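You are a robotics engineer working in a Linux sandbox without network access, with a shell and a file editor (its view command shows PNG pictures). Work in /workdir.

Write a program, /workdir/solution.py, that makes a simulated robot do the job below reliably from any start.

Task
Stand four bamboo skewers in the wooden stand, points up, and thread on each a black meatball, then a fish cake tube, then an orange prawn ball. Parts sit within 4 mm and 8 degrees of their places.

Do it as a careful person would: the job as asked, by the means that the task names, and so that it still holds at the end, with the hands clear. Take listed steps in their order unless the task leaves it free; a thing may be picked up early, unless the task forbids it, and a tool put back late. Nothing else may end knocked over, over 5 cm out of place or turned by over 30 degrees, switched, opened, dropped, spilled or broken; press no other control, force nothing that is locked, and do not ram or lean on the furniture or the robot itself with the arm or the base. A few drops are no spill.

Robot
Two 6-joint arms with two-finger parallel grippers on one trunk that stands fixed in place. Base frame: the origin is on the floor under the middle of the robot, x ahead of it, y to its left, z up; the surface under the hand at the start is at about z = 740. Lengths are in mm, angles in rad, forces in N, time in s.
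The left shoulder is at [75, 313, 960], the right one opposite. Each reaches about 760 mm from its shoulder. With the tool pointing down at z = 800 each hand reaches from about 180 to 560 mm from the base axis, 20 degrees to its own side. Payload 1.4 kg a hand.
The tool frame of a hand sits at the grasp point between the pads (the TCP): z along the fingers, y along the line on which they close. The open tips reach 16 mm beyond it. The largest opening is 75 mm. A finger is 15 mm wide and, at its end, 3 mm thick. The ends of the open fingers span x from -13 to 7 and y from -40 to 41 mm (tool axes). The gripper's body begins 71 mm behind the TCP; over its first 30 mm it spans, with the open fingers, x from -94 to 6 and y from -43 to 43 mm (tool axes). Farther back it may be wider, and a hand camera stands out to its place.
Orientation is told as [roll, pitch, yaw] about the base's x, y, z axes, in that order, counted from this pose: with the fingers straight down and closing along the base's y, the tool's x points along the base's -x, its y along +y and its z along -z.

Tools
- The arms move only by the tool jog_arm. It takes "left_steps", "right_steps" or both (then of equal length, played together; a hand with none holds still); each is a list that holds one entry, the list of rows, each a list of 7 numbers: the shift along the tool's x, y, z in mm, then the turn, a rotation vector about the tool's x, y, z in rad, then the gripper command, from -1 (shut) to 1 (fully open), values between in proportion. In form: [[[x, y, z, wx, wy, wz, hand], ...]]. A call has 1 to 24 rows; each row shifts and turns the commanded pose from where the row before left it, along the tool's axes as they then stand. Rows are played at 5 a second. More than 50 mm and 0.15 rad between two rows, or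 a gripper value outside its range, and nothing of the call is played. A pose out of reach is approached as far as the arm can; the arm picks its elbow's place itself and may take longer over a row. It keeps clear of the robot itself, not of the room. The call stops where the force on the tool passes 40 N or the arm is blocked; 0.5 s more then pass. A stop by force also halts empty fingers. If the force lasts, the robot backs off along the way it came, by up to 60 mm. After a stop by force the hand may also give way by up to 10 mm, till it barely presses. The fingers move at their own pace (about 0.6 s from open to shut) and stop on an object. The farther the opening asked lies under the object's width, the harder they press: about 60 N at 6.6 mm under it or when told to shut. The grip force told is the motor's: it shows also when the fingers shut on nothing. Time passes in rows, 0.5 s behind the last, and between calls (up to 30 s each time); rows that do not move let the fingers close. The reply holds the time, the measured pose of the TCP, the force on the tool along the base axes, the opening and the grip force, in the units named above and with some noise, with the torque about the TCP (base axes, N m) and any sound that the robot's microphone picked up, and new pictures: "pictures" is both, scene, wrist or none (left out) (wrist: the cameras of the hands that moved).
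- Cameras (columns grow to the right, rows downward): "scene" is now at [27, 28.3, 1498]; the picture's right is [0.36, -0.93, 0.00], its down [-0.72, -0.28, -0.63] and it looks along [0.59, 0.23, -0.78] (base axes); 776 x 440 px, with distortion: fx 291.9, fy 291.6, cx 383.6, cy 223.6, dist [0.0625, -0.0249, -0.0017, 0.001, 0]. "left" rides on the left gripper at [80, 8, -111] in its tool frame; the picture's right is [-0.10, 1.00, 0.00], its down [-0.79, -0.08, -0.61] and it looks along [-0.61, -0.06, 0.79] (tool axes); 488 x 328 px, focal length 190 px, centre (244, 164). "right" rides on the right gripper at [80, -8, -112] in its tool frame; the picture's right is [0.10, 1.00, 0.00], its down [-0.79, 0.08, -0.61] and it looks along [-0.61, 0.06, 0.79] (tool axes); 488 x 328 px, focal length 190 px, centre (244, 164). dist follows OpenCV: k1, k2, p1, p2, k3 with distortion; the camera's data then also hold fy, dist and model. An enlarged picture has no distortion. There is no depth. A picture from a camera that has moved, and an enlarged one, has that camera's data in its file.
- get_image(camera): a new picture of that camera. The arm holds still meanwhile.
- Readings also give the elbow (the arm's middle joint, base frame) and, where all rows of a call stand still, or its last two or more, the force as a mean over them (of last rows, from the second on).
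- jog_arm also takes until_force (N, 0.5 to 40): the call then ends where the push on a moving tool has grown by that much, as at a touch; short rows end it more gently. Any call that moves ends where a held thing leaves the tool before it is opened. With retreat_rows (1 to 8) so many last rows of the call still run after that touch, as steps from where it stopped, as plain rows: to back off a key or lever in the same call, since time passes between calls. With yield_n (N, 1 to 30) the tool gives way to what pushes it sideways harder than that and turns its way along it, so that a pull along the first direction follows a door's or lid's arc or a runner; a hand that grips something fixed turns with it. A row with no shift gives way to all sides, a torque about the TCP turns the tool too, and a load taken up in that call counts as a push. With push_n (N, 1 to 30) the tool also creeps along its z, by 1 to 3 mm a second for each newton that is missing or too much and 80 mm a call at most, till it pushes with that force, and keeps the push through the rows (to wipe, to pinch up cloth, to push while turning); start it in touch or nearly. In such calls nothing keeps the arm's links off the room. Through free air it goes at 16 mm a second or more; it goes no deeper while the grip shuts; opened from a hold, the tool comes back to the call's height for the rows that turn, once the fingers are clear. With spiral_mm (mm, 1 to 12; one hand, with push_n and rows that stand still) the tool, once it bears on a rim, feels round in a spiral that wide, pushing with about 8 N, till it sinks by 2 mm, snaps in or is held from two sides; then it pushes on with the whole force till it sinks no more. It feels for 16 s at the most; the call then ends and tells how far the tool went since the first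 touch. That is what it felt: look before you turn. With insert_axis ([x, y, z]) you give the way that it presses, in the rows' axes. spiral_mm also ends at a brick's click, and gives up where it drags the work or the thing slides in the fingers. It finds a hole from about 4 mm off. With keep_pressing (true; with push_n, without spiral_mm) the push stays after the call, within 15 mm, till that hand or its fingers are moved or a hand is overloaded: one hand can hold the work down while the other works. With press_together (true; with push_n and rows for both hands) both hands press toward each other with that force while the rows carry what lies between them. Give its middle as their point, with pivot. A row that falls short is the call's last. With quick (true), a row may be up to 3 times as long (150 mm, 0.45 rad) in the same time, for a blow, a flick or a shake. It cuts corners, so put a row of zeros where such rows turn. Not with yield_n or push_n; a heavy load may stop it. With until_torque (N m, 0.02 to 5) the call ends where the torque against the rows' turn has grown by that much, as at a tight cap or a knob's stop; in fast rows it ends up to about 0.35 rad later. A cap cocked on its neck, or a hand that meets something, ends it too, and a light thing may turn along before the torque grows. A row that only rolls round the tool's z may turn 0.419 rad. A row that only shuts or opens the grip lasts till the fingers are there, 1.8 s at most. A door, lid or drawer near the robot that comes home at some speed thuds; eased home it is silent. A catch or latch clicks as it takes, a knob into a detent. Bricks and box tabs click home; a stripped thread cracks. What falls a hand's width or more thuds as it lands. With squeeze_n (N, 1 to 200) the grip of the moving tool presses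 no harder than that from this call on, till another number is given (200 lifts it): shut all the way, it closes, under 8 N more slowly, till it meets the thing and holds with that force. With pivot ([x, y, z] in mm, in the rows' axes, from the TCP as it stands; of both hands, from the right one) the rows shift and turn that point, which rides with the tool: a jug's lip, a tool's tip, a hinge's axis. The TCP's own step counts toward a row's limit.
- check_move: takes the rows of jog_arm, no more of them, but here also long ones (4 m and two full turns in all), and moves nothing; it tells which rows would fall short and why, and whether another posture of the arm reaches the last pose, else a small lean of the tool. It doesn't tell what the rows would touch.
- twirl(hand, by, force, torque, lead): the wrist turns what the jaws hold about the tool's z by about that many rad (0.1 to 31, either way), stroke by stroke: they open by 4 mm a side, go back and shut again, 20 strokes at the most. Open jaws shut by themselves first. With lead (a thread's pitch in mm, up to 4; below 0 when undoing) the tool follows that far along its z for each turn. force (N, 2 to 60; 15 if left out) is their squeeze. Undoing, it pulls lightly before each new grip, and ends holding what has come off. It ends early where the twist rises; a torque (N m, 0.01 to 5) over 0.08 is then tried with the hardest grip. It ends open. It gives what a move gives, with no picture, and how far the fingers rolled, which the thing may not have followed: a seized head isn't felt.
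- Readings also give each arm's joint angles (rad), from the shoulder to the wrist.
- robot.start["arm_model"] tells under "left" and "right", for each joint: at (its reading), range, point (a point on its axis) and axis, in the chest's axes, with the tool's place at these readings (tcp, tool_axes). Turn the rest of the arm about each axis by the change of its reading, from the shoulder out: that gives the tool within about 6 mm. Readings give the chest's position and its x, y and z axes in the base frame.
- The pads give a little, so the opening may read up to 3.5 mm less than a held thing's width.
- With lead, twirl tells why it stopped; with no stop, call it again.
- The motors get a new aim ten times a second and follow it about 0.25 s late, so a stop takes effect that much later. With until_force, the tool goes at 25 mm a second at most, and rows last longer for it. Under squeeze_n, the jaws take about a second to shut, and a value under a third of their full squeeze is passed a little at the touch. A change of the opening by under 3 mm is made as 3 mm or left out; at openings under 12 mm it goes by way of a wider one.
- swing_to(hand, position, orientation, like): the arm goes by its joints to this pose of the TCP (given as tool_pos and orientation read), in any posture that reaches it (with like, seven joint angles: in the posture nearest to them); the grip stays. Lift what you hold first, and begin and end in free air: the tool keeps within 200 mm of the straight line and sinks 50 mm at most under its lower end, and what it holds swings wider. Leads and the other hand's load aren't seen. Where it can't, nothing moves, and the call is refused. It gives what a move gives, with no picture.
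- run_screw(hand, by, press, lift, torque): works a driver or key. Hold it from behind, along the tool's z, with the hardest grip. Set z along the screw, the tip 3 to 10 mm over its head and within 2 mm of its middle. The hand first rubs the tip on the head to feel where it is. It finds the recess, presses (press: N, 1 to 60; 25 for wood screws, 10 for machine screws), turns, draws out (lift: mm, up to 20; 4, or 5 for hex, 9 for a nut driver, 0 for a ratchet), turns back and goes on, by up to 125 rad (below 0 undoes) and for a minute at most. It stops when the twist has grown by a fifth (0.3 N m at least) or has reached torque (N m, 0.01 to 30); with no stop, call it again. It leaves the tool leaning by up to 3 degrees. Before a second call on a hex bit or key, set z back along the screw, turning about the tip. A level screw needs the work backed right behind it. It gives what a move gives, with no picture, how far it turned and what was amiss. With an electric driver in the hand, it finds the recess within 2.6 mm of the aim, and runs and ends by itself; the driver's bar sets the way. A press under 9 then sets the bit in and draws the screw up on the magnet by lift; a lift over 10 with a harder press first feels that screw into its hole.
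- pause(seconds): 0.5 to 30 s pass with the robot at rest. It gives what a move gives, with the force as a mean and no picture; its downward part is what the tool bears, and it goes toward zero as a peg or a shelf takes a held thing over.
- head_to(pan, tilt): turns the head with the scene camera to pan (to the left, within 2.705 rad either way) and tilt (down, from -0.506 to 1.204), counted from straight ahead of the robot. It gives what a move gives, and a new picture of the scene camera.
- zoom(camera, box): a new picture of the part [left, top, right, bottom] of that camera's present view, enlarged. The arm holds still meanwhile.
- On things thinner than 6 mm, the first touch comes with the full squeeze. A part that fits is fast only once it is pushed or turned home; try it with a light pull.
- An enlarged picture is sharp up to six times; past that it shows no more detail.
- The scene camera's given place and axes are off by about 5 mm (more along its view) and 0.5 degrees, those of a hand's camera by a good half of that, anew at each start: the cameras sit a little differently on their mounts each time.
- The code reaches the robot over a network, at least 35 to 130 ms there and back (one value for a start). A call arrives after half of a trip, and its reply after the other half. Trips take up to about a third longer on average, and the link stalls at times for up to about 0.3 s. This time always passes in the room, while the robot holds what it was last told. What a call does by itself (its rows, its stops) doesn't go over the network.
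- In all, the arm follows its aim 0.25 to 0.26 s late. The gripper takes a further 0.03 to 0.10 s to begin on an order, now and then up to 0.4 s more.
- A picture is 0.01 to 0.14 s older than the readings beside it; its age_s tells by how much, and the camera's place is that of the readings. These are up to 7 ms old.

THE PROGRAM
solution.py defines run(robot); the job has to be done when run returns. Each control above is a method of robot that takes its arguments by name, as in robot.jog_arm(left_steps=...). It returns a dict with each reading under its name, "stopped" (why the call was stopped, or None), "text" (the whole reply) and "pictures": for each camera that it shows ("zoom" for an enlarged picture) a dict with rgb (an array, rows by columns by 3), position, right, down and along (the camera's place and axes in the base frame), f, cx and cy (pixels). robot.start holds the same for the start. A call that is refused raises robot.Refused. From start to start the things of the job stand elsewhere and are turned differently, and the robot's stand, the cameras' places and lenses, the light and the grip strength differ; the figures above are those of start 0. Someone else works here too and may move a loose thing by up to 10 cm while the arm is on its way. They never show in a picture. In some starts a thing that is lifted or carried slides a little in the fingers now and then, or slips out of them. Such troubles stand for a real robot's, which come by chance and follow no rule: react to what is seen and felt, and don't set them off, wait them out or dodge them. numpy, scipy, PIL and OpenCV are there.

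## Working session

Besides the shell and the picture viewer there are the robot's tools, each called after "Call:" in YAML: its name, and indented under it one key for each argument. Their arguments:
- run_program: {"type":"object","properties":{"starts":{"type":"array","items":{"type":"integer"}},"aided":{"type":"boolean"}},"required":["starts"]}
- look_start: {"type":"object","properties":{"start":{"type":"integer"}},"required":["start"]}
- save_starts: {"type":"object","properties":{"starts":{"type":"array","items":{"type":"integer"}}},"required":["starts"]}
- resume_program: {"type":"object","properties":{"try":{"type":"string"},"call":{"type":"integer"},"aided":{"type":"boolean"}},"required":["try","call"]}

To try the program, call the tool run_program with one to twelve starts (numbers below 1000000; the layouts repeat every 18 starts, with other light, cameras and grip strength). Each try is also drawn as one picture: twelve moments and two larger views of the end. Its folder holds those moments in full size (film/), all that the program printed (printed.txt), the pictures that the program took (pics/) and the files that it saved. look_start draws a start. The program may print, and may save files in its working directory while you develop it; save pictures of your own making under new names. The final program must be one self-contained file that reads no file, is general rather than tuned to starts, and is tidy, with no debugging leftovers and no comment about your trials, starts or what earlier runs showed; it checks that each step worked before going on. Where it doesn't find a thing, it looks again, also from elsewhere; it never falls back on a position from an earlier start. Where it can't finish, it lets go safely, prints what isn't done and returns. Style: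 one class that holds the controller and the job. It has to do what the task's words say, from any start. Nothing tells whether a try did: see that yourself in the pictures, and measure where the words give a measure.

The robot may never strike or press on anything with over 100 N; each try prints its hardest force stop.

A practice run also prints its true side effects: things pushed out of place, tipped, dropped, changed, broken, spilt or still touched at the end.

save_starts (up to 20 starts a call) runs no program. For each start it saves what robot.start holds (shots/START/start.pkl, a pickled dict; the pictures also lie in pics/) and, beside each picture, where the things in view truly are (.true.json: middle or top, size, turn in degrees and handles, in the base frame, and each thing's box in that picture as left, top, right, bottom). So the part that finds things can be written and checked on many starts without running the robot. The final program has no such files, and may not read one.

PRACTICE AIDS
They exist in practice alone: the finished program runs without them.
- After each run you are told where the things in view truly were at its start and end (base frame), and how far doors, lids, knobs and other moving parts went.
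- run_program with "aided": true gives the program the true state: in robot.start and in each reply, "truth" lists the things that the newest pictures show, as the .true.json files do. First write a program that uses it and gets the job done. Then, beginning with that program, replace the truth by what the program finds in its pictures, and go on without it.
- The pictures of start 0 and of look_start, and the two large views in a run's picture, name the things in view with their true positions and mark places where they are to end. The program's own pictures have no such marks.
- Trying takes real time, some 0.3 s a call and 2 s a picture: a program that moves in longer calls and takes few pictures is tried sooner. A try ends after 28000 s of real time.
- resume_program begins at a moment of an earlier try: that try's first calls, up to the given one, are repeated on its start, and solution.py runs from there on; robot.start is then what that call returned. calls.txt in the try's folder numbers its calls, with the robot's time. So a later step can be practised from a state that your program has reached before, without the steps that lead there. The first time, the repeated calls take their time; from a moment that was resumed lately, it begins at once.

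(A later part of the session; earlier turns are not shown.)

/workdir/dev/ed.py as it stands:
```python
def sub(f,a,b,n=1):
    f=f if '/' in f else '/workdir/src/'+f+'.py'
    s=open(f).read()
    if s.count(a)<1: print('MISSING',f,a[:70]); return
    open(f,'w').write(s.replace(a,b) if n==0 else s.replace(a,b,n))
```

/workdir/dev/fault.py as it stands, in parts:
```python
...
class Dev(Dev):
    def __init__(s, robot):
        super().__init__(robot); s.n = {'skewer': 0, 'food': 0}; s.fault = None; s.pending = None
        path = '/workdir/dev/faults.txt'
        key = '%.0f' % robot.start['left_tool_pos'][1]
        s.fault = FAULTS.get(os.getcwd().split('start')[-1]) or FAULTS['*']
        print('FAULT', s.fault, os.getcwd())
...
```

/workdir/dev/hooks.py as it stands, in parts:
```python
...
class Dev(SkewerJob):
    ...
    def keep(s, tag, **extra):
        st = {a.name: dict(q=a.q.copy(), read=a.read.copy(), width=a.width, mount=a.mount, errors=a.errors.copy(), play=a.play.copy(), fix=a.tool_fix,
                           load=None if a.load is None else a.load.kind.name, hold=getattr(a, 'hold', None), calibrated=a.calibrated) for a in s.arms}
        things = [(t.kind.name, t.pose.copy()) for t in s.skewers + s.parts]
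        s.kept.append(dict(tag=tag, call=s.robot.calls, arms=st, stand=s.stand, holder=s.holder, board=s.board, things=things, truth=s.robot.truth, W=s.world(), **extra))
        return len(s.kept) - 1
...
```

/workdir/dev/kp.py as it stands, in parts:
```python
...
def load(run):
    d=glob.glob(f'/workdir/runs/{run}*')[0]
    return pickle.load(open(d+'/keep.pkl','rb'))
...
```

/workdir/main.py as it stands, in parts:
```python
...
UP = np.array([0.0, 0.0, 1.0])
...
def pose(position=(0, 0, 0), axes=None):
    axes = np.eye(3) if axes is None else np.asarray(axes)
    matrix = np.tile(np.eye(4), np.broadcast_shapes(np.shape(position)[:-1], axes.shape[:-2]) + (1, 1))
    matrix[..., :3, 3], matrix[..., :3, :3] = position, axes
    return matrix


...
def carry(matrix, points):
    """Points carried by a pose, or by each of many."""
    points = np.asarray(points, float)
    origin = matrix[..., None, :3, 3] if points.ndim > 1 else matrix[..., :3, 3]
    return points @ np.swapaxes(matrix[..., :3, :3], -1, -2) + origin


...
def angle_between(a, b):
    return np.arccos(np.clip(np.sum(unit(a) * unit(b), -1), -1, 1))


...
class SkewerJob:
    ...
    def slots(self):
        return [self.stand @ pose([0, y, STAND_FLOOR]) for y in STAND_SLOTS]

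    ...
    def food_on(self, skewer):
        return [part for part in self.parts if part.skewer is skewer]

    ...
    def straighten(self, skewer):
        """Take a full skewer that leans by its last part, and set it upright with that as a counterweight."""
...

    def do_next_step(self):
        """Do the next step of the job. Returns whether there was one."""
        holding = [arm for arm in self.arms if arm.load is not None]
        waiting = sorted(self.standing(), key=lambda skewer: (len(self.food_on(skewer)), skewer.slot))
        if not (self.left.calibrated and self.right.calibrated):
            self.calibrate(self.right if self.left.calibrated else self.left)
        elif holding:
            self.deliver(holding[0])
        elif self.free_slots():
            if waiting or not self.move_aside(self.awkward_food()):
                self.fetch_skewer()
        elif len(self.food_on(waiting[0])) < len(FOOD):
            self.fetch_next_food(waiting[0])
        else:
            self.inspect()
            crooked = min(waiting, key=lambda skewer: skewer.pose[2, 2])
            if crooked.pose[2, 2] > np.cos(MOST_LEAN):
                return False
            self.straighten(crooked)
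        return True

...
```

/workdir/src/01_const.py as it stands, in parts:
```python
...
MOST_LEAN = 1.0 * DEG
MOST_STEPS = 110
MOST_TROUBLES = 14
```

Call:
run_program:
  starts: [82,83,84,85,86,87]
  aided: true

```text
start 82: the program ran to its end; ended at 861 s after 704 calls; force stops 0; side effects: none; picture: runs/040_start82/film.png
truly, at the start (base frame, mm): bamboo skewer middle [662.0, -120.0, 834.0], turned -90.0 degrees; pierced meatball middle [369.0, 306.0, 752.0], turned -48.0 degrees; fish cake tube middle [639.0, 79.0, 763.0], turned -84.0 degrees; pierced prawn ball middle [398.0, -34.0, 762.0], turned 3.0 degrees; bamboo skewer middle [662.0, -160.0, 834.0], turned -90.0 degrees; pierced meatball middle [461.0, 340.0, 762.0], turned -148.0 degrees; fish cake tube middle [568.0, 313.0, 763.0], turned 143.0 degrees; pierced prawn ball middle [399.0, 61.0, 762.0], turned 22.0 degrees; bamboo skewer middle [662.0, -200.0, 834.0], turned -90.0 degrees; pierced meatball middle [342.0, 155.0, 753.0], turned 58.0 degrees; fish cake tube middle [682.0, 77.0, 763.0], turned 1.0 degrees; pierced prawn ball middle [364.0, -163.0, 752.0], turned -132.0 degrees; bamboo skewer middle [662.0, -240.0, 834.0], turned -90.0 degrees; pierced meatball middle [493.0, 208.0, 762.0], turned 75.0 degrees; fish cake tube middle [676.0, 374.0, 763.0], turned 132.0 degrees; pierced prawn ball middle [439.0, -169.0, 762.0], turned -25.0 degrees
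truly, at the end (base frame, mm): bamboo skewer middle [477.0, -15.0, 836.0], turned -93.0 degrees; pierced meatball middle [477.0, 84.0, 824.0], turned -123.0 degrees; fish cake tube middle [477.0, 35.0, 849.0], turned -58.0 degrees; pierced prawn ball middle [477.0, 134.0, 875.0], turned 14.0 degrees; bamboo skewer middle [477.0, 35.0, 836.0], turned -91.0 degrees; pierced meatball middle [476.0, 135.0, 824.0], turned -173.0 degrees; fish cake tube middle [477.0, 134.0, 849.0], turned 98.0 degrees; pierced prawn ball middle [476.0, 85.0, 875.0], turned 42.0 degrees; bamboo skewer middle [476.0, 85.0, 836.0], turned -90.0 degrees; pierced meatball middle [478.0, -15.0, 824.0], turned 90.0 degrees; fish cake tube middle [478.0, -14.0, 849.0], turned 37.0 degrees; pierced prawn ball middle [477.0, -14.0, 875.0], turned -121.0 degrees; bamboo skewer middle [476.0, 135.0, 836.0], turned -90.0 degrees; pierced meatball middle [477.0, 35.0, 824.0], turned 126.0 degrees; fish cake tube middle [478.0, 85.0, 849.0], turned 134.0 degrees; pierced prawn ball middle [477.0, 34.0, 875.0], turned -26.0 degrees
All four skewers stand in the stand, each with a meatball, a tube and a prawn ball.
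WORST 1.5 mm 2 deg clock 861 calls 703 pics 317 cpu 59

start 83: the program ran to its end; ended at 864 s after 733 calls; force stops 0; side effects: none; picture: runs/040_start83/film.png
truly, at the start (base frame, mm): bamboo skewer middle [662.0, -120.0, 834.0], turned -90.0 degrees; pierced meatball middle [360.0, 290.0, 752.0], turned -128.0 degrees; fish cake tube middle [616.0, -4.0, 763.0], turned -124.0 degrees; pierced prawn ball middle [364.0, -8.0, 752.0], turned -100.0 degrees; bamboo skewer middle [662.0, -160.0, 834.0], turned -90.0 degrees; pierced meatball middle [393.0, 184.0, 762.0], turned -70.0 degrees; fish cake tube middle [570.0, 310.0, 763.0], turned 18.0 degrees; pierced prawn ball middle [379.0, -64.0, 752.0], turned 159.0 degrees; bamboo skewer middle [662.0, -200.0, 834.0], turned -90.0 degrees; pierced meatball middle [329.0, 235.0, 753.0], turned 160.0 degrees; fish cake tube middle [613.0, 61.0, 763.0], turned -17.0 degrees; pierced prawn ball middle [349.0, -138.0, 752.0], turned 160.0 degrees; bamboo skewer middle [662.0, -240.0, 834.0], turned -90.0 degrees; pierced meatball middle [539.0, 360.0, 762.0], turned 156.0 degrees; fish cake tube middle [700.0, 352.0, 763.0], turned -106.0 degrees; pierced prawn ball middle [515.0, -225.0, 762.0], turned 122.0 degrees
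truly, at the end (base frame, mm): bamboo skewer middle [477.0, -15.0, 836.0], turned -92.0 degrees; pierced meatball middle [478.0, 134.0, 824.0], turned -147.0 degrees; fish cake tube middle [477.0, 35.0, 849.0], turned -146.0 degrees; pierced prawn ball middle [477.0, 84.0, 875.0], turned -93.0 degrees; bamboo skewer middle [477.0, 36.0, 836.0], turned -90.0 degrees; pierced meatball middle [477.0, 36.0, 824.0], turned -47.0 degrees; fish cake tube middle [476.0, 134.0, 849.0], turned -5.0 degrees; pierced prawn ball middle [477.0, 135.0, 875.0], turned -95.0 degrees; bamboo skewer middle [477.0, 84.0, 836.0], turned -90.0 degrees; pierced meatball middle [478.0, -15.0, 824.0], turned 170.0 degrees; fish cake tube middle [474.0, 85.0, 849.0], turned 29.0 degrees; pierced prawn ball middle [477.0, 35.0, 875.0], turned 146.0 degrees; bamboo skewer middle [478.0, 134.0, 836.0], turned -90.0 degrees; pierced meatball middle [477.0, 85.0, 824.0], turned 146.0 degrees; fish cake tube middle [477.0, -15.0, 849.0], turned -100.0 degrees; pierced prawn ball middle [477.0, -15.0, 875.0], turned 145.0 degrees
All four skewers stand in the stand, each with a meatball, a tube and a prawn ball.
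WORST 3.0 mm 2 deg clock 864 calls 732 pics 338 cpu 71

start 84: the program ran to its end; ended at 907 s after 728 calls; force stops 0; side effects: none; picture: runs/040_start84/film.png
truly, at the start (base frame, mm): bamboo skewer middle [662.0, -120.0, 834.0], turned -90.0 degrees; pierced meatball middle [479.0, 369.0, 762.0], turned -42.0 degrees; fish cake tube middle [575.0, 272.0, 763.0], turned 170.0 degrees; pierced prawn ball middle [431.0, -143.0, 762.0], turned 70.0 degrees; bamboo skewer middle [662.0, -160.0, 834.0], turned -90.0 degrees; pierced meatball middle [346.0, 322.0, 752.0], turned -155.0 degrees; fish cake tube middle [575.0, 314.0, 763.0], turned 18.0 degrees; pierced prawn ball middle [511.0, -89.0, 762.0], turned -49.0 degrees; bamboo skewer middle [662.0, -200.0, 834.0], turned -90.0 degrees; pierced meatball middle [340.0, 74.0, 753.0], turned 67.0 degrees; fish cake tube middle [646.0, 6.0, 763.0], turned 97.0 degrees; pierced prawn ball middle [358.0, -193.0, 753.0], turned -139.0 degrees; bamboo skewer middle [662.0, -240.0, 834.0], turned -90.0 degrees; pierced meatball middle [338.0, 133.0, 752.0], turned -39.0 degrees; fish cake tube middle [655.0, 401.0, 763.0], turned -23.0 degrees; pierced prawn ball middle [352.0, -102.0, 752.0], turned 72.0 degrees
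truly, at the end (base frame, mm): bamboo skewer middle [477.0, -15.0, 836.0], turned -92.0 degrees; pierced meatball middle [477.0, 85.0, 824.0], turned -55.0 degrees; fish cake tube middle [476.0, 86.0, 849.0], turned 176.0 degrees; pierced prawn ball middle [477.0, 35.0, 875.0], turned 62.0 degrees; bamboo skewer middle [477.0, 35.0, 836.0], turned -90.0 degrees; pierced meatball middle [476.0, -15.0, 824.0], turned 176.0 degrees; fish cake tube middle [476.0, 135.0, 849.0], turned 46.0 degrees; pierced prawn ball middle [477.0, -15.0, 875.0], turned -76.0 degrees; bamboo skewer middle [477.0, 85.0, 836.0], turned -90.0 degrees; pierced meatball middle [477.0, 135.0, 824.0], turned 101.0 degrees; fish cake tube middle [476.0, -14.0, 849.0], turned 144.0 degrees; pierced prawn ball middle [477.0, 135.0, 875.0], turned -50.0 degrees; bamboo skewer middle [477.0, 135.0, 836.0], turned -90.0 degrees; pierced meatball middle [478.0, 35.0, 824.0], turned 8.0 degrees; fish cake tube middle [476.0, 35.0, 849.0], turned -33.0 degrees; pierced prawn ball middle [477.0, 84.0, 875.0], turned 103.0 degrees
All four skewers stand in the stand, each with a meatball, a tube and a prawn ball.
WORST 1.5 mm 2 deg clock 907 calls 727 pics 340 cpu 73

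start 85: the program ran to its end; ended at 770 s after 657 calls; force stops 0; side effects: none; picture: runs/040_start85/film.png
truly, at the start (base frame, mm): bamboo skewer middle [662.0, -70.0, 834.0], turned -90.0 degrees; pierced meatball middle [365.0, 252.0, 752.0], turned 169.0 degrees; fish cake tube middle [619.0, 228.0, 763.0], turned 95.0 degrees; pierced prawn ball middle [349.0, 52.0, 752.0], turned -75.0 degrees; bamboo skewer middle [662.0, -110.0, 834.0], turned -90.0 degrees; pierced meatball middle [395.0, 349.0, 762.0], turned -64.0 degrees; fish cake tube middle [548.0, 409.0, 763.0], turned -140.0 degrees; pierced prawn ball middle [526.0, -119.0, 762.0], turned 117.0 degrees; bamboo skewer middle [662.0, -150.0, 834.0], turned -90.0 degrees; pierced meatball middle [408.0, 401.0, 762.0], turned 125.0 degrees; fish cake tube middle [689.0, 194.0, 763.0], turned 172.0 degrees; pierced prawn ball middle [487.0, -48.0, 762.0], turned 14.0 degrees; bamboo skewer middle [662.0, -190.0, 834.0], turned -90.0 degrees; pierced meatball middle [374.0, 149.0, 752.0], turned -14.0 degrees; fish cake tube middle [651.0, 448.0, 763.0], turned -112.0 degrees; pierced prawn ball middle [375.0, -15.0, 752.0], turned 179.0 degrees
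truly, at the end (base frame, mm): bamboo skewer middle [477.0, 35.0, 836.0], turned -90.0 degrees; pierced meatball middle [477.0, 184.0, 824.0], turned 163.0 degrees; fish cake tube middle [476.0, 85.0, 849.0], turned 98.0 degrees; pierced prawn ball middle [476.0, 185.0, 875.0], turned -50.0 degrees; bamboo skewer middle [477.0, 85.0, 836.0], turned -90.0 degrees; pierced meatball middle [476.0, 135.0, 824.0], turned -70.0 degrees; fish cake tube middle [476.0, 186.0, 849.0], turned -164.0 degrees; pierced prawn ball middle [477.0, 85.0, 875.0], turned 114.0 degrees; bamboo skewer middle [477.0, 134.0, 836.0], turned -90.0 degrees; pierced meatball middle [477.0, 85.0, 824.0], turned 105.0 degrees; fish cake tube middle [477.0, 35.0, 849.0], turned -176.0 degrees; pierced prawn ball middle [476.0, 135.0, 875.0], turned -4.0 degrees; bamboo skewer middle [477.0, 184.0, 836.0], turned -89.0 degrees; pierced meatball middle [477.0, 35.0, 824.0], turned -9.0 degrees; fish cake tube middle [478.0, 135.0, 849.0], turned -124.0 degrees; pierced prawn ball middle [477.0, 35.0, 875.0], turned -138.0 degrees
Looking again, as the fish cake tube is no longer where it was seen.
All four skewers stand in the stand, each with a meatball, a tube and a prawn ball.
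WORST 1.5 mm 1 deg clock 770 calls 656 pics 306 cpu 53

start 86: the program ran to its end; ended at 1022 s after 805 calls; force stops 0; side effects: none; picture: runs/040_start86/film.png
truly, at the start (base frame, mm): bamboo skewer middle [662.0, -220.0, 834.0], turned -90.0 degrees; pierced meatball middle [459.0, 302.0, 762.0], turned 23.0 degrees; fish cake tube middle [633.0, 127.0, 763.0], turned 175.0 degrees; pierced prawn ball middle [400.0, -75.0, 762.0], turned -85.0 degrees; bamboo skewer middle [662.0, -260.0, 834.0], turned -90.0 degrees; pierced meatball middle [349.0, 5.0, 752.0], turned -31.0 degrees; fish cake tube middle [563.0, 211.0, 763.0], turned -141.0 degrees; pierced prawn ball middle [379.0, -159.0, 753.0], turned -101.0 degrees; bamboo skewer middle [662.0, -300.0, 834.0], turned -90.0 degrees; pierced meatball middle [379.0, 74.0, 752.0], turned 126.0 degrees; fish cake tube middle [567.0, -98.0, 763.0], turned 132.0 degrees; pierced prawn ball middle [335.0, -244.0, 753.0], turned 139.0 degrees; bamboo skewer middle [662.0, -340.0, 834.0], turned -90.0 degrees; pierced meatball middle [352.0, 166.0, 752.0], turned -77.0 degrees; fish cake tube middle [699.0, 230.0, 763.0], turned 31.0 degrees; pierced prawn ball middle [351.0, -91.0, 752.0], turned 12.0 degrees
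truly, at the end (base frame, mm): bamboo skewer middle [477.0, -114.0, 836.0], turned -86.0 degrees; pierced meatball middle [477.0, 35.0, 824.0], turned -7.0 degrees; fish cake tube middle [476.0, -65.0, 849.0], turned -177.0 degrees; pierced prawn ball middle [478.0, -114.0, 875.0], turned -83.0 degrees; bamboo skewer middle [476.0, -65.0, 836.0], turned -90.0 degrees; pierced meatball middle [477.0, -65.0, 824.0], turned 23.0 degrees; fish cake tube middle [478.0, 35.0, 849.0], turned -177.0 degrees; pierced prawn ball middle [478.0, -15.0, 875.0], turned -93.0 degrees; bamboo skewer middle [477.0, -15.0, 836.0], turned -91.0 degrees; pierced meatball middle [478.0, -115.0, 824.0], turned 24.0 degrees; fish cake tube middle [475.0, -15.0, 849.0], turned 59.0 degrees; pierced prawn ball middle [477.0, -65.0, 875.0], turned 106.0 degrees; bamboo skewer middle [478.0, 35.0, 836.0], turned -90.0 degrees; pierced meatball middle [477.0, -15.0, 824.0], turned -54.0 degrees; fish cake tube middle [477.0, -114.0, 849.0], turned 27.0 degrees; pierced prawn ball middle [477.0, 35.0, 875.0], turned -9.0 degrees
Looking again, as the meatball is no longer where it was seen.
All four skewers stand in the stand, each with a meatball, a tube and a prawn ball.
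WORST 2.1 mm 2 deg clock 1022 calls 804 pics 373 cpu 97

start 87: the program ran to its end; ended at 935 s after 774 calls; force stops 0; side effects: none; picture: runs/040_start87/film.png
truly, at the start (base frame, mm): bamboo skewer middle [662.0, -220.0, 834.0], turned -90.0 degrees; pierced meatball middle [505.0, 170.0, 762.0], turned -100.0 degrees; fish cake tube middle [601.0, 47.0, 763.0], turned -23.0 degrees; pierced prawn ball middle [338.0, -60.0, 752.0], turned -43.0 degrees; bamboo skewer middle [662.0, -260.0, 834.0], turned -90.0 degrees; pierced meatball middle [340.0, 293.0, 753.0], turned -147.0 degrees; fish cake tube middle [566.0, 304.0, 763.0], turned -21.0 degrees; pierced prawn ball middle [425.0, -222.0, 762.0], turned -91.0 degrees; bamboo skewer middle [662.0, -300.0, 834.0], turned -90.0 degrees; pierced meatball middle [373.0, -1.0, 752.0], turned -32.0 degrees; fish cake tube middle [626.0, 91.0, 763.0], turned -106.0 degrees; pierced prawn ball middle [480.0, -204.0, 762.0], turned 162.0 degrees; bamboo skewer middle [662.0, -340.0, 834.0], turned -90.0 degrees; pierced meatball middle [520.0, 124.0, 762.0], turned 140.0 degrees; fish cake tube middle [618.0, 182.0, 763.0], turned -174.0 degrees; pierced prawn ball middle [533.0, -322.0, 762.0], turned 58.0 degrees
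truly, at the end (base frame, mm): bamboo skewer middle [477.0, -115.0, 836.0], turned -94.0 degrees; pierced meatball middle [478.0, -64.0, 824.0], turned -77.0 degrees; fish cake tube middle [479.0, -66.0, 849.0], turned -5.0 degrees; pierced prawn ball middle [476.0, -115.0, 875.0], turned -60.0 degrees; bamboo skewer middle [477.0, -65.0, 836.0], turned -92.0 degrees; pierced meatball middle [476.0, -15.0, 824.0], turned -90.0 degrees; fish cake tube middle [479.0, 34.0, 849.0], turned -56.0 degrees; pierced prawn ball middle [476.0, -65.0, 875.0], turned -86.0 degrees; bamboo skewer middle [477.0, -15.0, 836.0], turned -90.0 degrees; pierced meatball middle [477.0, -115.0, 824.0], turned 7.0 degrees; fish cake tube middle [479.0, -115.0, 849.0], turned -94.0 degrees; pierced prawn ball middle [477.0, -14.0, 875.0], turned 160.0 degrees; bamboo skewer middle [477.0, 35.0, 836.0], turned -90.0 degrees; pierced meatball middle [476.0, 36.0, 824.0], turned 129.0 degrees; fish cake tube middle [477.0, -14.0, 849.0], turned -164.0 degrees; pierced prawn ball middle [476.0, 35.0, 875.0], turned 75.0 degrees
Looking again, as the prawn ball is no longer where it was seen.
All four skewers stand in the stand, each with a meatball, a tube and a prawn ball.
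WORST 2.3 mm 2 deg clock 935 calls 773 pics 355 cpu 90
```

```bash
cd /workdir && cat dev/offs.py | head -30; python3 dev/offs.py 028 029 030 031 032 038 039 040 2>&1 | tail -20; grep -n "inspect" -A22 runs/040_start83/log.txt | grep "fit#" | tail -16 | cut -c1-170
```

```text
from kp import *
R={}
for d in sorted(sum([glob.glob(f'/workdir/runs/{r}*') for r in sys.argv[1:]],[])):
    K=pickle.load(open(d+'/keep.pkl','rb')); k=K[-1]
    if 'All four' not in open(d+'/printed.txt').read(): continue
    T=k['truth'];y0=min((-40,60,110),key=lambda y:abs(y-k['stand'][1,3]))
    est={}
    for f in K[-16:]:
        if f['tag']=='fit':
            p=carry(inverse(f['stand']),carry(f['place'],TIP/2 if f['kind']=='skewer' else np.zeros(3)))
            est[f['kind'],min(STAND_SLOTS,key=lambda y:abs(y-p[1]))]=p
    for y in STAND_SLOTS:
        for n,kn,z in (('bamboo','skewer',836),('meatball','meatball',824),('tube','fish cake tube',849.5),('prawn','prawn ball',875)):
            c=min((np.subtract(t['centre'],[477,y0+y,z]) for t in T if n in t['name'] and 'centre' in t),key=np.linalg.norm)
            e=est.get((kn,y),np.full(3,np.nan))-[0,y,z]
            R.setdefault(n,[]).append((np.linalg.norm(c),np.linalg.norm(e[:2]),d[-11:],c,e))
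for n,v in R.items():
    a=np.array([x[:2] for x in v]);print(n,len(v),'true',np.percentile(a[:,0],[50,90,99,100]),'est',np.nanpercentile(a[:,1],[50,90,99,100]))
    for x in sorted(v,key=lambda x:-x[0]-np.nan_to_num(x[1]))[:6]: print('   ',x[2:])
    ('032_start57', array([-1., -1.,  0.]), array([-1.33, -0.99,  0.51]))
    ('030_start43', array([-1.,  1.,  0.]), array([-0.72,  1.38,  0.59]))
    ('039_start79', array([2., 0., 0.]), array([ 0.91, -0.3 ,  0.5 ]))
    ('039_start80', array([-1., -1.,  0.]), array([-1.03, -1.09,  0.67]))
    ('039_start81', array([1., 1., 0.]), array([1.09, 0.86, 0.02]))
    ('038_start75', array([-1., -1.,  0.]), array([-0.95, -0.8 ,  0.47]))
tube 168 true [1.12 2.29 2.54 3.04] est [0.87 1.98 2.65 2.87]
    ('040_start83', array([-3. ,  0. , -0.5]), array([-2.87,  0.08, -0.28]))
    ('031_start47', array([ 3. ,  0. , -0.5]), array([2.17, 0.19, 0.06]))
    ('032_start57', array([-2. ,  0. , -0.5]), array([-2.78,  0.19, -0.24]))
    ('030_start43', array([-2. , -1. , -0.5]), array([-2.34, -0.61, -0.36]))
    ('029_start36', array([ 0. , -2. , -0.5]), array([-0.6 , -2.51, -0.12]))
    ('039_start80', array([-2. , -1. , -0.5]), array([-1.99, -0.92, -0.21]))
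prawn 168 true [1.   1.   1.41 1.41] est [0.59 1.01 1.25 1.57]
    ('030_start41', array([-1., -1.,  0.]), array([-0.83, -0.84,  0.07]))
    ('031_start50', array([ 1., -1.,  0.]), array([ 0.5 , -1.05,  0.38]))
    ('040_start82', array([-1.,  0.,  0.]), array([-1.56,  0.22,  0.29]))
    ('039_start79', array([1., 1., 0.]), array([0.76, 0.72, 0.23]))
    ('032_start53', array([-1., -1.,  0.]), array([-0.78, -0.62,  0.18]))
    ('040_start86', array([1., 1., 0.]), array([ 0.42,  0.87, -0.08]))
1339- 853.8 c730   fit#310 skewer share 0.98 moved [ 0.06 -0.21 -0.4 ] [ 0.16  0.21 -0.13] est-true [-0.6  0.6 -0.4] tilt 0.3/0.0
1340- 853.8 c730   fit#311 skewer share 0.99 moved [-0.64 -0.22 -0.42] [ 0.13  0.06 -0.12] est-true [-0.6  0.6 -0.4] tilt 0.1/0.0
1341- 853.8 c730   fit#312 skewer share 0.99 moved [-0.4   0.36 -0.34] [-0.05  0.1  -0.01] est-true [-0.3 -0.6 -0.3] tilt 0.1/0.0
1342- 853.8 c730   fit#313 skewer share 0.99 moved [-0.31 -0.12 -0.34] [ 0.09  0.13 -0.02] est-true [-0.2 -0.3 -0.3] tilt 0.2/0.0
1343- 853.8 c730   fit#314 prawn ball share 0.94 moved [-0.64  0.07  0.42] [0. 0. 0.] est-true [-0.1 -0.5  0. ] tilt 0.3/2.0
1344- 853.8 c730   fit#315 meatball share 0.90 moved [0.83 0.19 0.75] [0. 0. 0.] est-true [-0.4 -0.   0.4] tilt 0.2/180.0
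1345- 853.8 c730   fit#316 prawn ball share 0.80 moved [ 0.45 -0.06  0.04] [0. 0. 0.] est-true [-0.1  0.4 -0.4] tilt 0.1/0.0
1346- 853.8 c730   fit#317 meatball share 0.77 moved [-0.22  0.14  1.05] [0. 0. 0.] est-true [-0.8 -0.2  0.6] tilt 0.1/0.0
1347- 853.8 c730   fit#318 prawn ball share 0.88 moved [-0.11 -0.67 -0.  ] [0. 0. 0.] est-true [-0.3 -0.2 -0.3] tilt 0.1/0.0
1348- 853.8 c730   fit#319 prawn ball share 0.88 moved [-0.08  0.64  0.  ] [0. 0. 0.] est-true [-0.2  0.3 -0.3] tilt 0.2/0.0
1349- 853.8 c730   fit#320 fish cake tube share 0.96 moved [-1.13 -0.59 -0.13] [0. 0. 0.] est-true [ 0.3 -0.1 -0. ] tilt 0.3/2.0
1350- 853.8 c730   fit#321 fish cake tube share 0.87 moved [-2.31  0.52  0.14] [0. 0. 0.] est-true [0.1 0.1 0.2] tilt 0.1/0.0
1351- 853.8 c730   fit#322 fish cake tube share 0.94 moved [-0.21 -0.92  0.05] [0. 0. 0.] est-true [-0.5 -0.5  0.2] tilt 0.1/0.0
1352- 853.8 c730   fit#323 meatball share 0.82 moved [ 0.54 -0.02  1.03] [0. 0. 0.] est-true [-0.1  0.6  0.6] tilt 0.3/0.0
```

```bash
cd /workdir && cat > /tmp/e.py <<'EOF'
import sys; sys.path.insert(0,'/workdir/dev')
from ed import sub
S='/workdir/src/'
sub(S+'70_job.py','''            crooked = min(waiting, key=lambda skewer: skewer.pose[2, 2])
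            if crooked.pose[2, 2] > np.cos(MOST_LEAN):
                return False
            self.straighten(crooked)
''','''            worst = max(waiting, key=self.misfit)
            if self.misfit(worst) <= 1:
                return False
            self.straighten(worst)
''')
sub(S+'70_job.py','''    def do_next_step(self):
''','''    def misfit(self, skewer):
        """A skewer's lean, or how far a part on it is from its place, as a share of what is allowed."""
        slot = self.slots()[skewer.slot]
        offsets = [part.pose[:3, 3] - carry(slot, part.kind.seat * UP) for part in self.food_on(skewer)]
        return max(angle_between(skewer.pose[:3, 2], UP) / MOST_LEAN, *np.linalg.norm(offsets, axis=1) / MOST_OFFSET)

    def do_next_step(self):
''')
sub(S+'01_const.py','''MOST_STEPS =''','''MOST_OFFSET = 3.5
MOST_STEPS =''')
EOF
python3 /tmp/e.py; dev/build.sh dev/hooks.py; awk 'length>120' main.py; grep -n "TEXT" -B3 -A3 runs/039_start81/log.txt | cut -c1-220 | head -20
```

```text
486- 377.2 c305     drive left 1 dq [ 0  0  0 -3  8  0] err [-0.5 -0.8 -0.2 -4.8 -1.3 -0.5] [ 1.17 -0.39  1.03] F [-0.1, 0.9, 1.1] w 39.2 0.2 
487- 377.2 c305     = True
488- 378.2 c306    opening left 27.5 () -> 27.3 0.1 
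489: 379.1 c307    TEXT stopped in row 1 (left hand): the held thing left the tool; the commanded pose is now the measured one
490- 379.1 c307    opening left 25.2 () -> 24.5 1.1 stopped in row 1 (left hand): the held thing left the tool; the commanded pose is now the measured one
491- 379.1 c307   glide left P[418.8 179.3 813.3] z[ 0.67 -0.23 -0.71] 8
492- 381.3 c308    drive left 6 dq [  -6 -209   47  166   -6    5] err [-1.6 -9.1  7.8  1.8 -2.9  1.1] [-1.99  0.72  0.86] F [4.3, -0.7, -2.7] w 24.5 1.2 
--
631- 470.6 c382     drive left 1 dq [ 0  0  0 18 -9  0] err [ 1.9 -1.3  0.8 -4.4  5.3 -4.1] [0.7  0.04 0.93] F [-0.2, 1.1, 0.2] w 38.8 0.1 
632- 470.6 c382     = True
633- 471.6 c383    opening left 27.5 () -> 27.6 0.1 
634: 472.6 c384    TEXT stopped in row 1 (left hand): the held thing left the tool; the commanded pose is now the measured one
635- 472.6 c384    opening left 25.5 () -> 24.8 1.3 stopped in row 1 (left hand): the held thing left the tool; the commanded pose is now the measured one
636- 472.6 c384   glide left P[319.1 253.9 803.1] z[ 0.57  0.51 -0.64] 8
637- 474.9 c385    drive left 6 dq [  63 -233  -28  316   28   81] err [ 0.1 -4.7 -8.3  7.9 -3.5  2.2] [ 2.13 -1.84  2.04] F [0.8, 1.5, -3.9] w 24.8 1.5 
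```

Call:
run_program:
  starts: [88,89,90,91,92,93]
  aided: true

```text
start 88: the program ran to its end; ended at 900 s after 732 calls; force stops 0; side effects: none; picture: runs/041_start88/film.png
truly, at the start (base frame, mm): bamboo skewer middle [662.0, -220.0, 834.0], turned -90.0 degrees; pierced meatball middle [337.0, 19.0, 753.0], turned -147.0 degrees; fish cake tube middle [555.0, -177.0, 763.0], turned -66.0 degrees; pierced prawn ball middle [440.0, -324.0, 762.0], turned 122.0 degrees; bamboo skewer middle [662.0, -260.0, 834.0], turned -90.0 degrees; pierced meatball middle [341.0, 63.0, 752.0], turned 85.0 degrees; fish cake tube middle [555.0, 297.0, 763.0], turned 42.0 degrees; pierced prawn ball middle [373.0, -233.0, 752.0], turned -170.0 degrees; bamboo skewer middle [662.0, -300.0, 834.0], turned -90.0 degrees; pierced meatball middle [356.0, 141.0, 752.0], turned -178.0 degrees; fish cake tube middle [613.0, -50.0, 763.0], turned -3.0 degrees; pierced prawn ball middle [329.0, -340.0, 753.0], turned 125.0 degrees; bamboo skewer middle [662.0, -340.0, 834.0], turned -90.0 degrees; pierced meatball middle [413.0, 246.0, 762.0], turned 77.0 degrees; fish cake tube middle [695.0, 222.0, 763.0], turned 136.0 degrees; pierced prawn ball middle [343.0, -130.0, 752.0], turned 10.0 degrees
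truly, at the end (base frame, mm): bamboo skewer middle [477.0, -115.0, 836.0], turned -94.0 degrees; pierced meatball middle [476.0, -64.0, 824.0], turned 32.0 degrees; fish cake tube middle [479.0, -15.0, 849.0], turned -113.0 degrees; pierced prawn ball middle [477.0, -64.0, 875.0], turned 144.0 degrees; bamboo skewer middle [477.0, -65.0, 836.0], turned -90.0 degrees; pierced meatball middle [477.0, -116.0, 824.0], turned 46.0 degrees; fish cake tube middle [477.0, 33.0, 849.0], turned 7.0 degrees; pierced prawn ball middle [477.0, -115.0, 875.0], turned -147.0 degrees; bamboo skewer middle [477.0, -15.0, 836.0], turned -88.0 degrees; pierced meatball middle [476.0, -15.0, 824.0], turned -152.0 degrees; fish cake tube middle [478.0, -66.0, 849.0], turned -45.0 degrees; pierced prawn ball middle [476.0, -15.0, 875.0], turned -115.0 degrees; bamboo skewer middle [478.0, 34.0, 836.0], turned -90.0 degrees; pierced meatball middle [478.0, 35.0, 824.0], turned 54.0 degrees; fish cake tube middle [478.0, -114.0, 849.0], turned 136.0 degrees; pierced prawn ball middle [478.0, 34.0, 875.0], turned -6.0 degrees
All four skewers stand in the stand, each with a meatball, a tube and a prawn ball.
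WORST 2.1 mm 4 deg clock 900 calls 731 pics 340 cpu 69

start 89: the program ran to its end; ended at 1040 s after 854 calls; force stops 0; side effects: none; picture: runs/041_start89/film.png
truly, at the start (base frame, mm): bamboo skewer middle [662.0, -120.0, 834.0], turned -90.0 degrees; pierced meatball middle [355.0, 296.0, 752.0], turned 162.0 degrees; fish cake tube middle [641.0, -7.0, 763.0], turned 0.0 degrees; pierced prawn ball middle [366.0, -96.0, 753.0], turned -73.0 degrees; bamboo skewer middle [662.0, -160.0, 834.0], turned -90.0 degrees; pierced meatball middle [350.0, 112.0, 752.0], turned -123.0 degrees; fish cake tube middle [550.0, 286.0, 763.0], turned -4.0 degrees; pierced prawn ball middle [349.0, -225.0, 752.0], turned -97.0 degrees; bamboo skewer middle [662.0, -200.0, 834.0], turned -90.0 degrees; pierced meatball middle [490.0, 334.0, 762.0], turned 104.0 degrees; fish cake tube middle [582.0, 174.0, 763.0], turned -170.0 degrees; pierced prawn ball middle [343.0, -112.0, 752.0], turned 176.0 degrees; bamboo skewer middle [662.0, -240.0, 834.0], turned -90.0 degrees; pierced meatball middle [402.0, 244.0, 762.0], turned -4.0 degrees; fish cake tube middle [689.0, 372.0, 763.0], turned 170.0 degrees; pierced prawn ball middle [328.0, -51.0, 753.0], turned 89.0 degrees
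truly, at the end (base frame, mm): bamboo skewer middle [477.0, -15.0, 836.0], turned -90.0 degrees; pierced meatball middle [477.0, -14.0, 824.0], turned -162.0 degrees; fish cake tube middle [478.0, -15.0, 849.0], turned 36.0 degrees; pierced prawn ball middle [476.0, 85.0, 875.0], turned -6.0 degrees; bamboo skewer middle [476.0, 35.0, 836.0], turned -90.0 degrees; pierced meatball middle [477.0, 35.0, 824.0], turned -86.0 degrees; fish cake tube middle [478.0, 135.0, 849.0], turned -22.0 degrees; pierced prawn ball middle [477.0, -15.0, 875.0], turned -90.0 degrees; bamboo skewer middle [477.0, 85.0, 836.0], turned -90.0 degrees; pierced meatball middle [477.0, 135.0, 824.0], turned 78.0 degrees; fish cake tube middle [479.0, 85.0, 849.0], turned -158.0 degrees; pierced prawn ball middle [476.0, 34.0, 875.0], turned -157.0 degrees; bamboo skewer middle [477.0, 134.0, 836.0], turned -90.0 degrees; pierced meatball middle [478.0, 85.0, 824.0], turned 1.0 degrees; fish cake tube middle [478.0, 35.0, 849.0], turned 168.0 degrees; pierced prawn ball middle [477.0, 134.0, 875.0], turned -154.0 degrees
All four skewers stand in the stand, each with a meatball, a tube and a prawn ball.
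WORST 2.1 mm 0 deg clock 1040 calls 853 pics 397 cpu 97

start 90: the program ran to its end; ended at 872 s after 720 calls; force stops 0; side effects: none; picture: runs/041_start90/film.png
truly, at the start (base frame, mm): bamboo skewer middle [662.0, -70.0, 834.0], turned -90.0 degrees; pierced meatball middle [543.0, 436.0, 762.0], turned -56.0 degrees; fish cake tube middle [655.0, 237.0, 763.0], turned -42.0 degrees; pierced prawn ball middle [369.0, -72.0, 752.0], turned -72.0 degrees; bamboo skewer middle [662.0, -110.0, 834.0], turned -90.0 degrees; pierced meatball middle [445.0, 402.0, 762.0], turned -11.0 degrees; fish cake tube middle [554.0, 374.0, 763.0], turned -69.0 degrees; pierced prawn ball middle [363.0, -125.0, 752.0], turned 166.0 degrees; bamboo skewer middle [662.0, -150.0, 834.0], turned -90.0 degrees; pierced meatball middle [308.0, 303.0, 752.0], turned -160.0 degrees; fish cake tube middle [628.0, 182.0, 763.0], turned 49.0 degrees; pierced prawn ball middle [375.0, 99.0, 752.0], turned -7.0 degrees; pierced meatball middle [513.0, 306.0, 762.0], turned -142.0 degrees; fish cake tube middle [612.0, 448.0, 763.0], turned 129.0 degrees; pierced prawn ball middle [379.0, -19.0, 752.0], turned -126.0 degrees; skewer stand middle [477.0, 110.0, 769.0], turned -90.0 degrees
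truly, at the end (base frame, mm): bamboo skewer middle [477.0, 35.0, 836.0], turned -93.0 degrees; pierced meatball middle [478.0, 185.0, 824.0], turned -110.0 degrees; fish cake tube middle [475.0, 36.0, 849.0], turned -32.0 degrees; pierced prawn ball middle [477.0, 85.0, 875.0], turned -66.0 degrees; bamboo skewer middle [477.0, 86.0, 836.0], turned -90.0 degrees; pierced meatball middle [477.0, 135.0, 824.0], turned -14.0 degrees; fish cake tube middle [477.0, 186.0, 849.0], turned -135.0 degrees; pierced prawn ball middle [477.0, 136.0, 875.0], turned 159.0 degrees; bamboo skewer middle [477.0, 136.0, 836.0], turned -90.0 degrees; pierced meatball middle [478.0, 35.0, 824.0], turned 142.0 degrees; fish cake tube middle [477.0, 85.0, 849.0], turned 69.0 degrees; pierced prawn ball middle [477.0, 36.0, 875.0], turned -31.0 degrees; bamboo skewer middle [477.0, 185.0, 836.0], turned -87.0 degrees; pierced meatball middle [477.0, 85.0, 824.0], turned -146.0 degrees; fish cake tube middle [476.0, 134.0, 849.0], turned 115.0 degrees; pierced prawn ball middle [477.0, 185.0, 875.0], turned -144.0 degrees
Looking again, as the meatball is no longer where it was seen.
All four skewers stand in the stand, each with a meatball, a tube and a prawn ball.
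WORST 2.3 mm 2 deg clock 872 calls 719 pics 328 cpu 73

start 91: the program ran to its end; ended at 814 s after 700 calls; force stops 0; side effects: none; picture: runs/041_start91/film.png
truly, at the start (base frame, mm): bamboo skewer middle [662.0, -120.0, 834.0], turned -90.0 degrees; pierced meatball middle [348.0, 182.0, 752.0], turned -48.0 degrees; fish cake tube middle [654.0, 257.0, 763.0], turned -133.0 degrees; pierced prawn ball middle [365.0, 30.0, 752.0], turned 15.0 degrees; bamboo skewer middle [662.0, -160.0, 834.0], turned -90.0 degrees; pierced meatball middle [471.0, 327.0, 762.0], turned -94.0 degrees; fish cake tube middle [550.0, 329.0, 763.0], turned 179.0 degrees; pierced prawn ball middle [460.0, -120.0, 762.0], turned 24.0 degrees; bamboo skewer middle [662.0, -200.0, 834.0], turned -90.0 degrees; pierced meatball middle [426.0, 220.0, 762.0], turned -73.0 degrees; fish cake tube middle [569.0, 2.0, 763.0], turned -171.0 degrees; pierced prawn ball middle [393.0, -113.0, 762.0], turned -76.0 degrees; bamboo skewer middle [662.0, -240.0, 834.0], turned -90.0 degrees; pierced meatball middle [449.0, 400.0, 762.0], turned 172.0 degrees; fish cake tube middle [592.0, 384.0, 763.0], turned -6.0 degrees; pierced prawn ball middle [354.0, -202.0, 752.0], turned 120.0 degrees
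truly, at the end (base frame, mm): bamboo skewer middle [477.0, -15.0, 836.0], turned -92.0 degrees; pierced meatball middle [477.0, 134.0, 824.0], turned -52.0 degrees; fish cake tube middle [476.0, 35.0, 849.0], turned -126.0 degrees; pierced prawn ball middle [478.0, 134.0, 875.0], turned 11.0 degrees; bamboo skewer middle [477.0, 35.0, 836.0], turned -89.0 degrees; pierced meatball middle [477.0, 34.0, 824.0], turned -107.0 degrees; fish cake tube middle [476.0, 136.0, 849.0], turned 156.0 degrees; pierced prawn ball middle [478.0, 34.0, 875.0], turned 14.0 degrees; bamboo skewer middle [477.0, 85.0, 836.0], turned -91.0 degrees; pierced meatball middle [477.0, 85.0, 824.0], turned -64.0 degrees; fish cake tube middle [476.0, -15.0, 849.0], turned -83.0 degrees; pierced prawn ball middle [477.0, -15.0, 875.0], turned -72.0 degrees; bamboo skewer middle [477.0, 135.0, 836.0], turned -89.0 degrees; pierced meatball middle [476.0, -16.0, 824.0], turned 169.0 degrees; fish cake tube middle [475.0, 85.0, 849.0], turned -18.0 degrees; pierced prawn ball middle [476.0, 84.0, 875.0], turned 121.0 degrees
Looking again, as the meatball is no longer where it was seen.
All four skewers stand in the stand, each with a meatball, a tube and a prawn ball.
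WORST 2.1 mm 3 deg clock 814 calls 699 pics 328 cpu 62

start 92: the program ran to its end; ended at 820 s after 694 calls; force stops 0; side effects: none; picture: runs/041_start92/film.png
truly, at the start (base frame, mm): bamboo skewer middle [662.0, -120.0, 834.0], turned -90.0 degrees; pierced meatball middle [445.0, 352.0, 762.0], turned 175.0 degrees; fish cake tube middle [691.0, 28.0, 763.0], turned 139.0 degrees; pierced prawn ball middle [357.0, 30.0, 752.0], turned 140.0 degrees; bamboo skewer middle [662.0, -160.0, 834.0], turned -90.0 degrees; pierced meatball middle [513.0, 363.0, 762.0], turned -65.0 degrees; pierced prawn ball middle [352.0, -32.0, 752.0], turned 121.0 degrees; bamboo skewer middle [662.0, -200.0, 834.0], turned -90.0 degrees; pierced meatball middle [353.0, 280.0, 752.0], turned -171.0 degrees; fish cake tube middle [688.0, 138.0, 763.0], turned -49.0 degrees; pierced prawn ball middle [472.0, -169.0, 762.0], turned -26.0 degrees; bamboo skewer middle [662.0, -240.0, 834.0], turned -90.0 degrees; pierced meatball middle [373.0, 154.0, 752.0], turned -106.0 degrees; fish cake tube middle [676.0, 314.0, 763.0], turned -105.0 degrees; pierced prawn ball middle [395.0, -219.0, 762.0], turned 7.0 degrees; skewer stand middle [477.0, 60.0, 769.0], turned -90.0 degrees
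truly, at the end (base frame, mm): bamboo skewer middle [477.0, -15.0, 836.0], turned -92.0 degrees; pierced meatball middle [477.0, 85.0, 824.0], turned 165.0 degrees; fish cake tube middle [478.0, -14.0, 849.0], turned 161.0 degrees; pierced prawn ball middle [476.0, 134.0, 875.0], turned 160.0 degrees; bamboo skewer middle [477.0, 35.0, 836.0], turned -90.0 degrees; pierced meatball middle [477.0, 135.0, 824.0], turned -93.0 degrees; fish cake tube middle [479.0, 134.0, 849.0], turned -107.0 degrees; pierced prawn ball middle [476.0, -15.0, 875.0], turned 111.0 degrees; bamboo skewer middle [477.0, 85.0, 836.0], turned -90.0 degrees; pierced meatball middle [477.0, 35.0, 824.0], turned -140.0 degrees; fish cake tube middle [478.0, 34.0, 849.0], turned -32.0 degrees; pierced prawn ball middle [477.0, 84.0, 875.0], turned -24.0 degrees; bamboo skewer middle [477.0, 134.0, 836.0], turned -90.0 degrees; pierced meatball middle [477.0, -15.0, 824.0], turned -95.0 degrees; fish cake tube middle [477.0, 86.0, 849.0], turned -110.0 degrees; pierced prawn ball middle [477.0, 34.0, 875.0], turned 20.0 degrees
All four skewers stand in the stand, each with a meatball, a tube and a prawn ball.
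WORST 2.3 mm 0 deg clock 820 calls 693 pics 309 cpu 49

start 93: the program ran to its end; ended at 827 s after 677 calls; force stops 0; side effects: none; picture: runs/041_start93/film.png
truly, at the start (base frame, mm): bamboo skewer middle [662.0, -120.0, 834.0], turned -90.0 degrees; pierced meatball middle [507.0, 398.0, 762.0], turned 172.0 degrees; fish cake tube middle [609.0, 230.0, 763.0], turned -39.0 degrees; pierced prawn ball middle [344.0, -187.0, 752.0], turned -18.0 degrees; bamboo skewer middle [662.0, -160.0, 834.0], turned -90.0 degrees; pierced meatball middle [395.0, 98.0, 762.0], turned 9.0 degrees; fish cake tube middle [577.0, 293.0, 763.0], turned 160.0 degrees; pierced prawn ball middle [400.0, -203.0, 762.0], turned 151.0 degrees; bamboo skewer middle [662.0, -200.0, 834.0], turned -90.0 degrees; pierced meatball middle [397.0, 314.0, 762.0], turned -24.0 degrees; fish cake tube middle [609.0, -71.0, 763.0], turned 74.0 degrees; pierced prawn ball middle [352.0, -80.0, 752.0], turned -17.0 degrees; bamboo skewer middle [662.0, -240.0, 834.0], turned -90.0 degrees; pierced meatball middle [501.0, 243.0, 762.0], turned 119.0 degrees; fish cake tube middle [625.0, 361.0, 763.0], turned -114.0 degrees; pierced prawn ball middle [515.0, -122.0, 762.0], turned -36.0 degrees
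truly, at the end (base frame, mm): bamboo skewer middle [477.0, -15.0, 836.0], turned -90.0 degrees; pierced meatball middle [477.0, -15.0, 824.0], turned 171.0 degrees; fish cake tube middle [477.0, -16.0, 849.0], turned -37.0 degrees; pierced prawn ball middle [477.0, -14.0, 875.0], turned -17.0 degrees; bamboo skewer middle [477.0, 35.0, 836.0], turned -90.0 degrees; pierced meatball middle [477.0, 135.0, 824.0], turned 17.0 degrees; fish cake tube middle [478.0, 133.0, 849.0], turned 138.0 degrees; pierced prawn ball middle [478.0, 34.0, 875.0], turned 151.0 degrees; bamboo skewer middle [477.0, 85.0, 836.0], turned -91.0 degrees; pierced meatball middle [477.0, 35.0, 824.0], turned -22.0 degrees; fish cake tube middle [478.0, 35.0, 849.0], turned 53.0 degrees; pierced prawn ball middle [477.0, 135.0, 875.0], turned 25.0 degrees; bamboo skewer middle [477.0, 134.0, 836.0], turned -90.0 degrees; pierced meatball middle [477.0, 86.0, 824.0], turned 124.0 degrees; fish cake tube middle [476.0, 85.0, 849.0], turned -122.0 degrees; pierced prawn ball middle [477.0, 85.0, 875.0], turned -38.0 degrees
Looking again, as the fish cake tube is no longer where it was seen.
All four skewers stand in the stand, each with a meatball, a tube and a prawn ball.
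WORST 2.3 mm 0 deg clock 827 calls 676 pics 308 cpu 51
```

```bash
cd /workdir && cat > dev/tilts.py <<'EOF'
from kp import *
from collections import Counter
R={}
for d in sorted(sum([glob.glob(f'/workdir/runs/{r}*') for r in sys.argv[1:]],[])):
    if 'All four' not in open(d+'/printed.txt').read(): continue
    K=pickle.load(open(d+'/keep.pkl','rb')); k=K[-1]
    for t in k['truth']:
        for n in ('bamboo','meatball','tube','prawn'):
            if n in t['name'] and 'centre' in t and t['centre'][2]>800:
                a=min(t['tilt'],180-t['tilt']); R.setdefault(n,[]).append(a)
                if a>=4: print(d[-11:],n,t['centre'],a)
for n,v in R.items(): print(n,sorted(Counter(v).items()))
EOF
cd dev; python3 tilts.py 028 029 030 031 032 038 039 040 041
```

```text
041_start88 tube [477.0, 33.0, 849.0] 4
041_start88 prawn [478.0, 34.0, 875.0] 4
bamboo [(0, 192)]
meatball [(0, 192)]
tube [(0, 137), (1, 28), (2, 21), (3, 5), (4, 1)]
prawn [(0, 135), (1, 28), (2, 22), (3, 6), (4, 1)]
```

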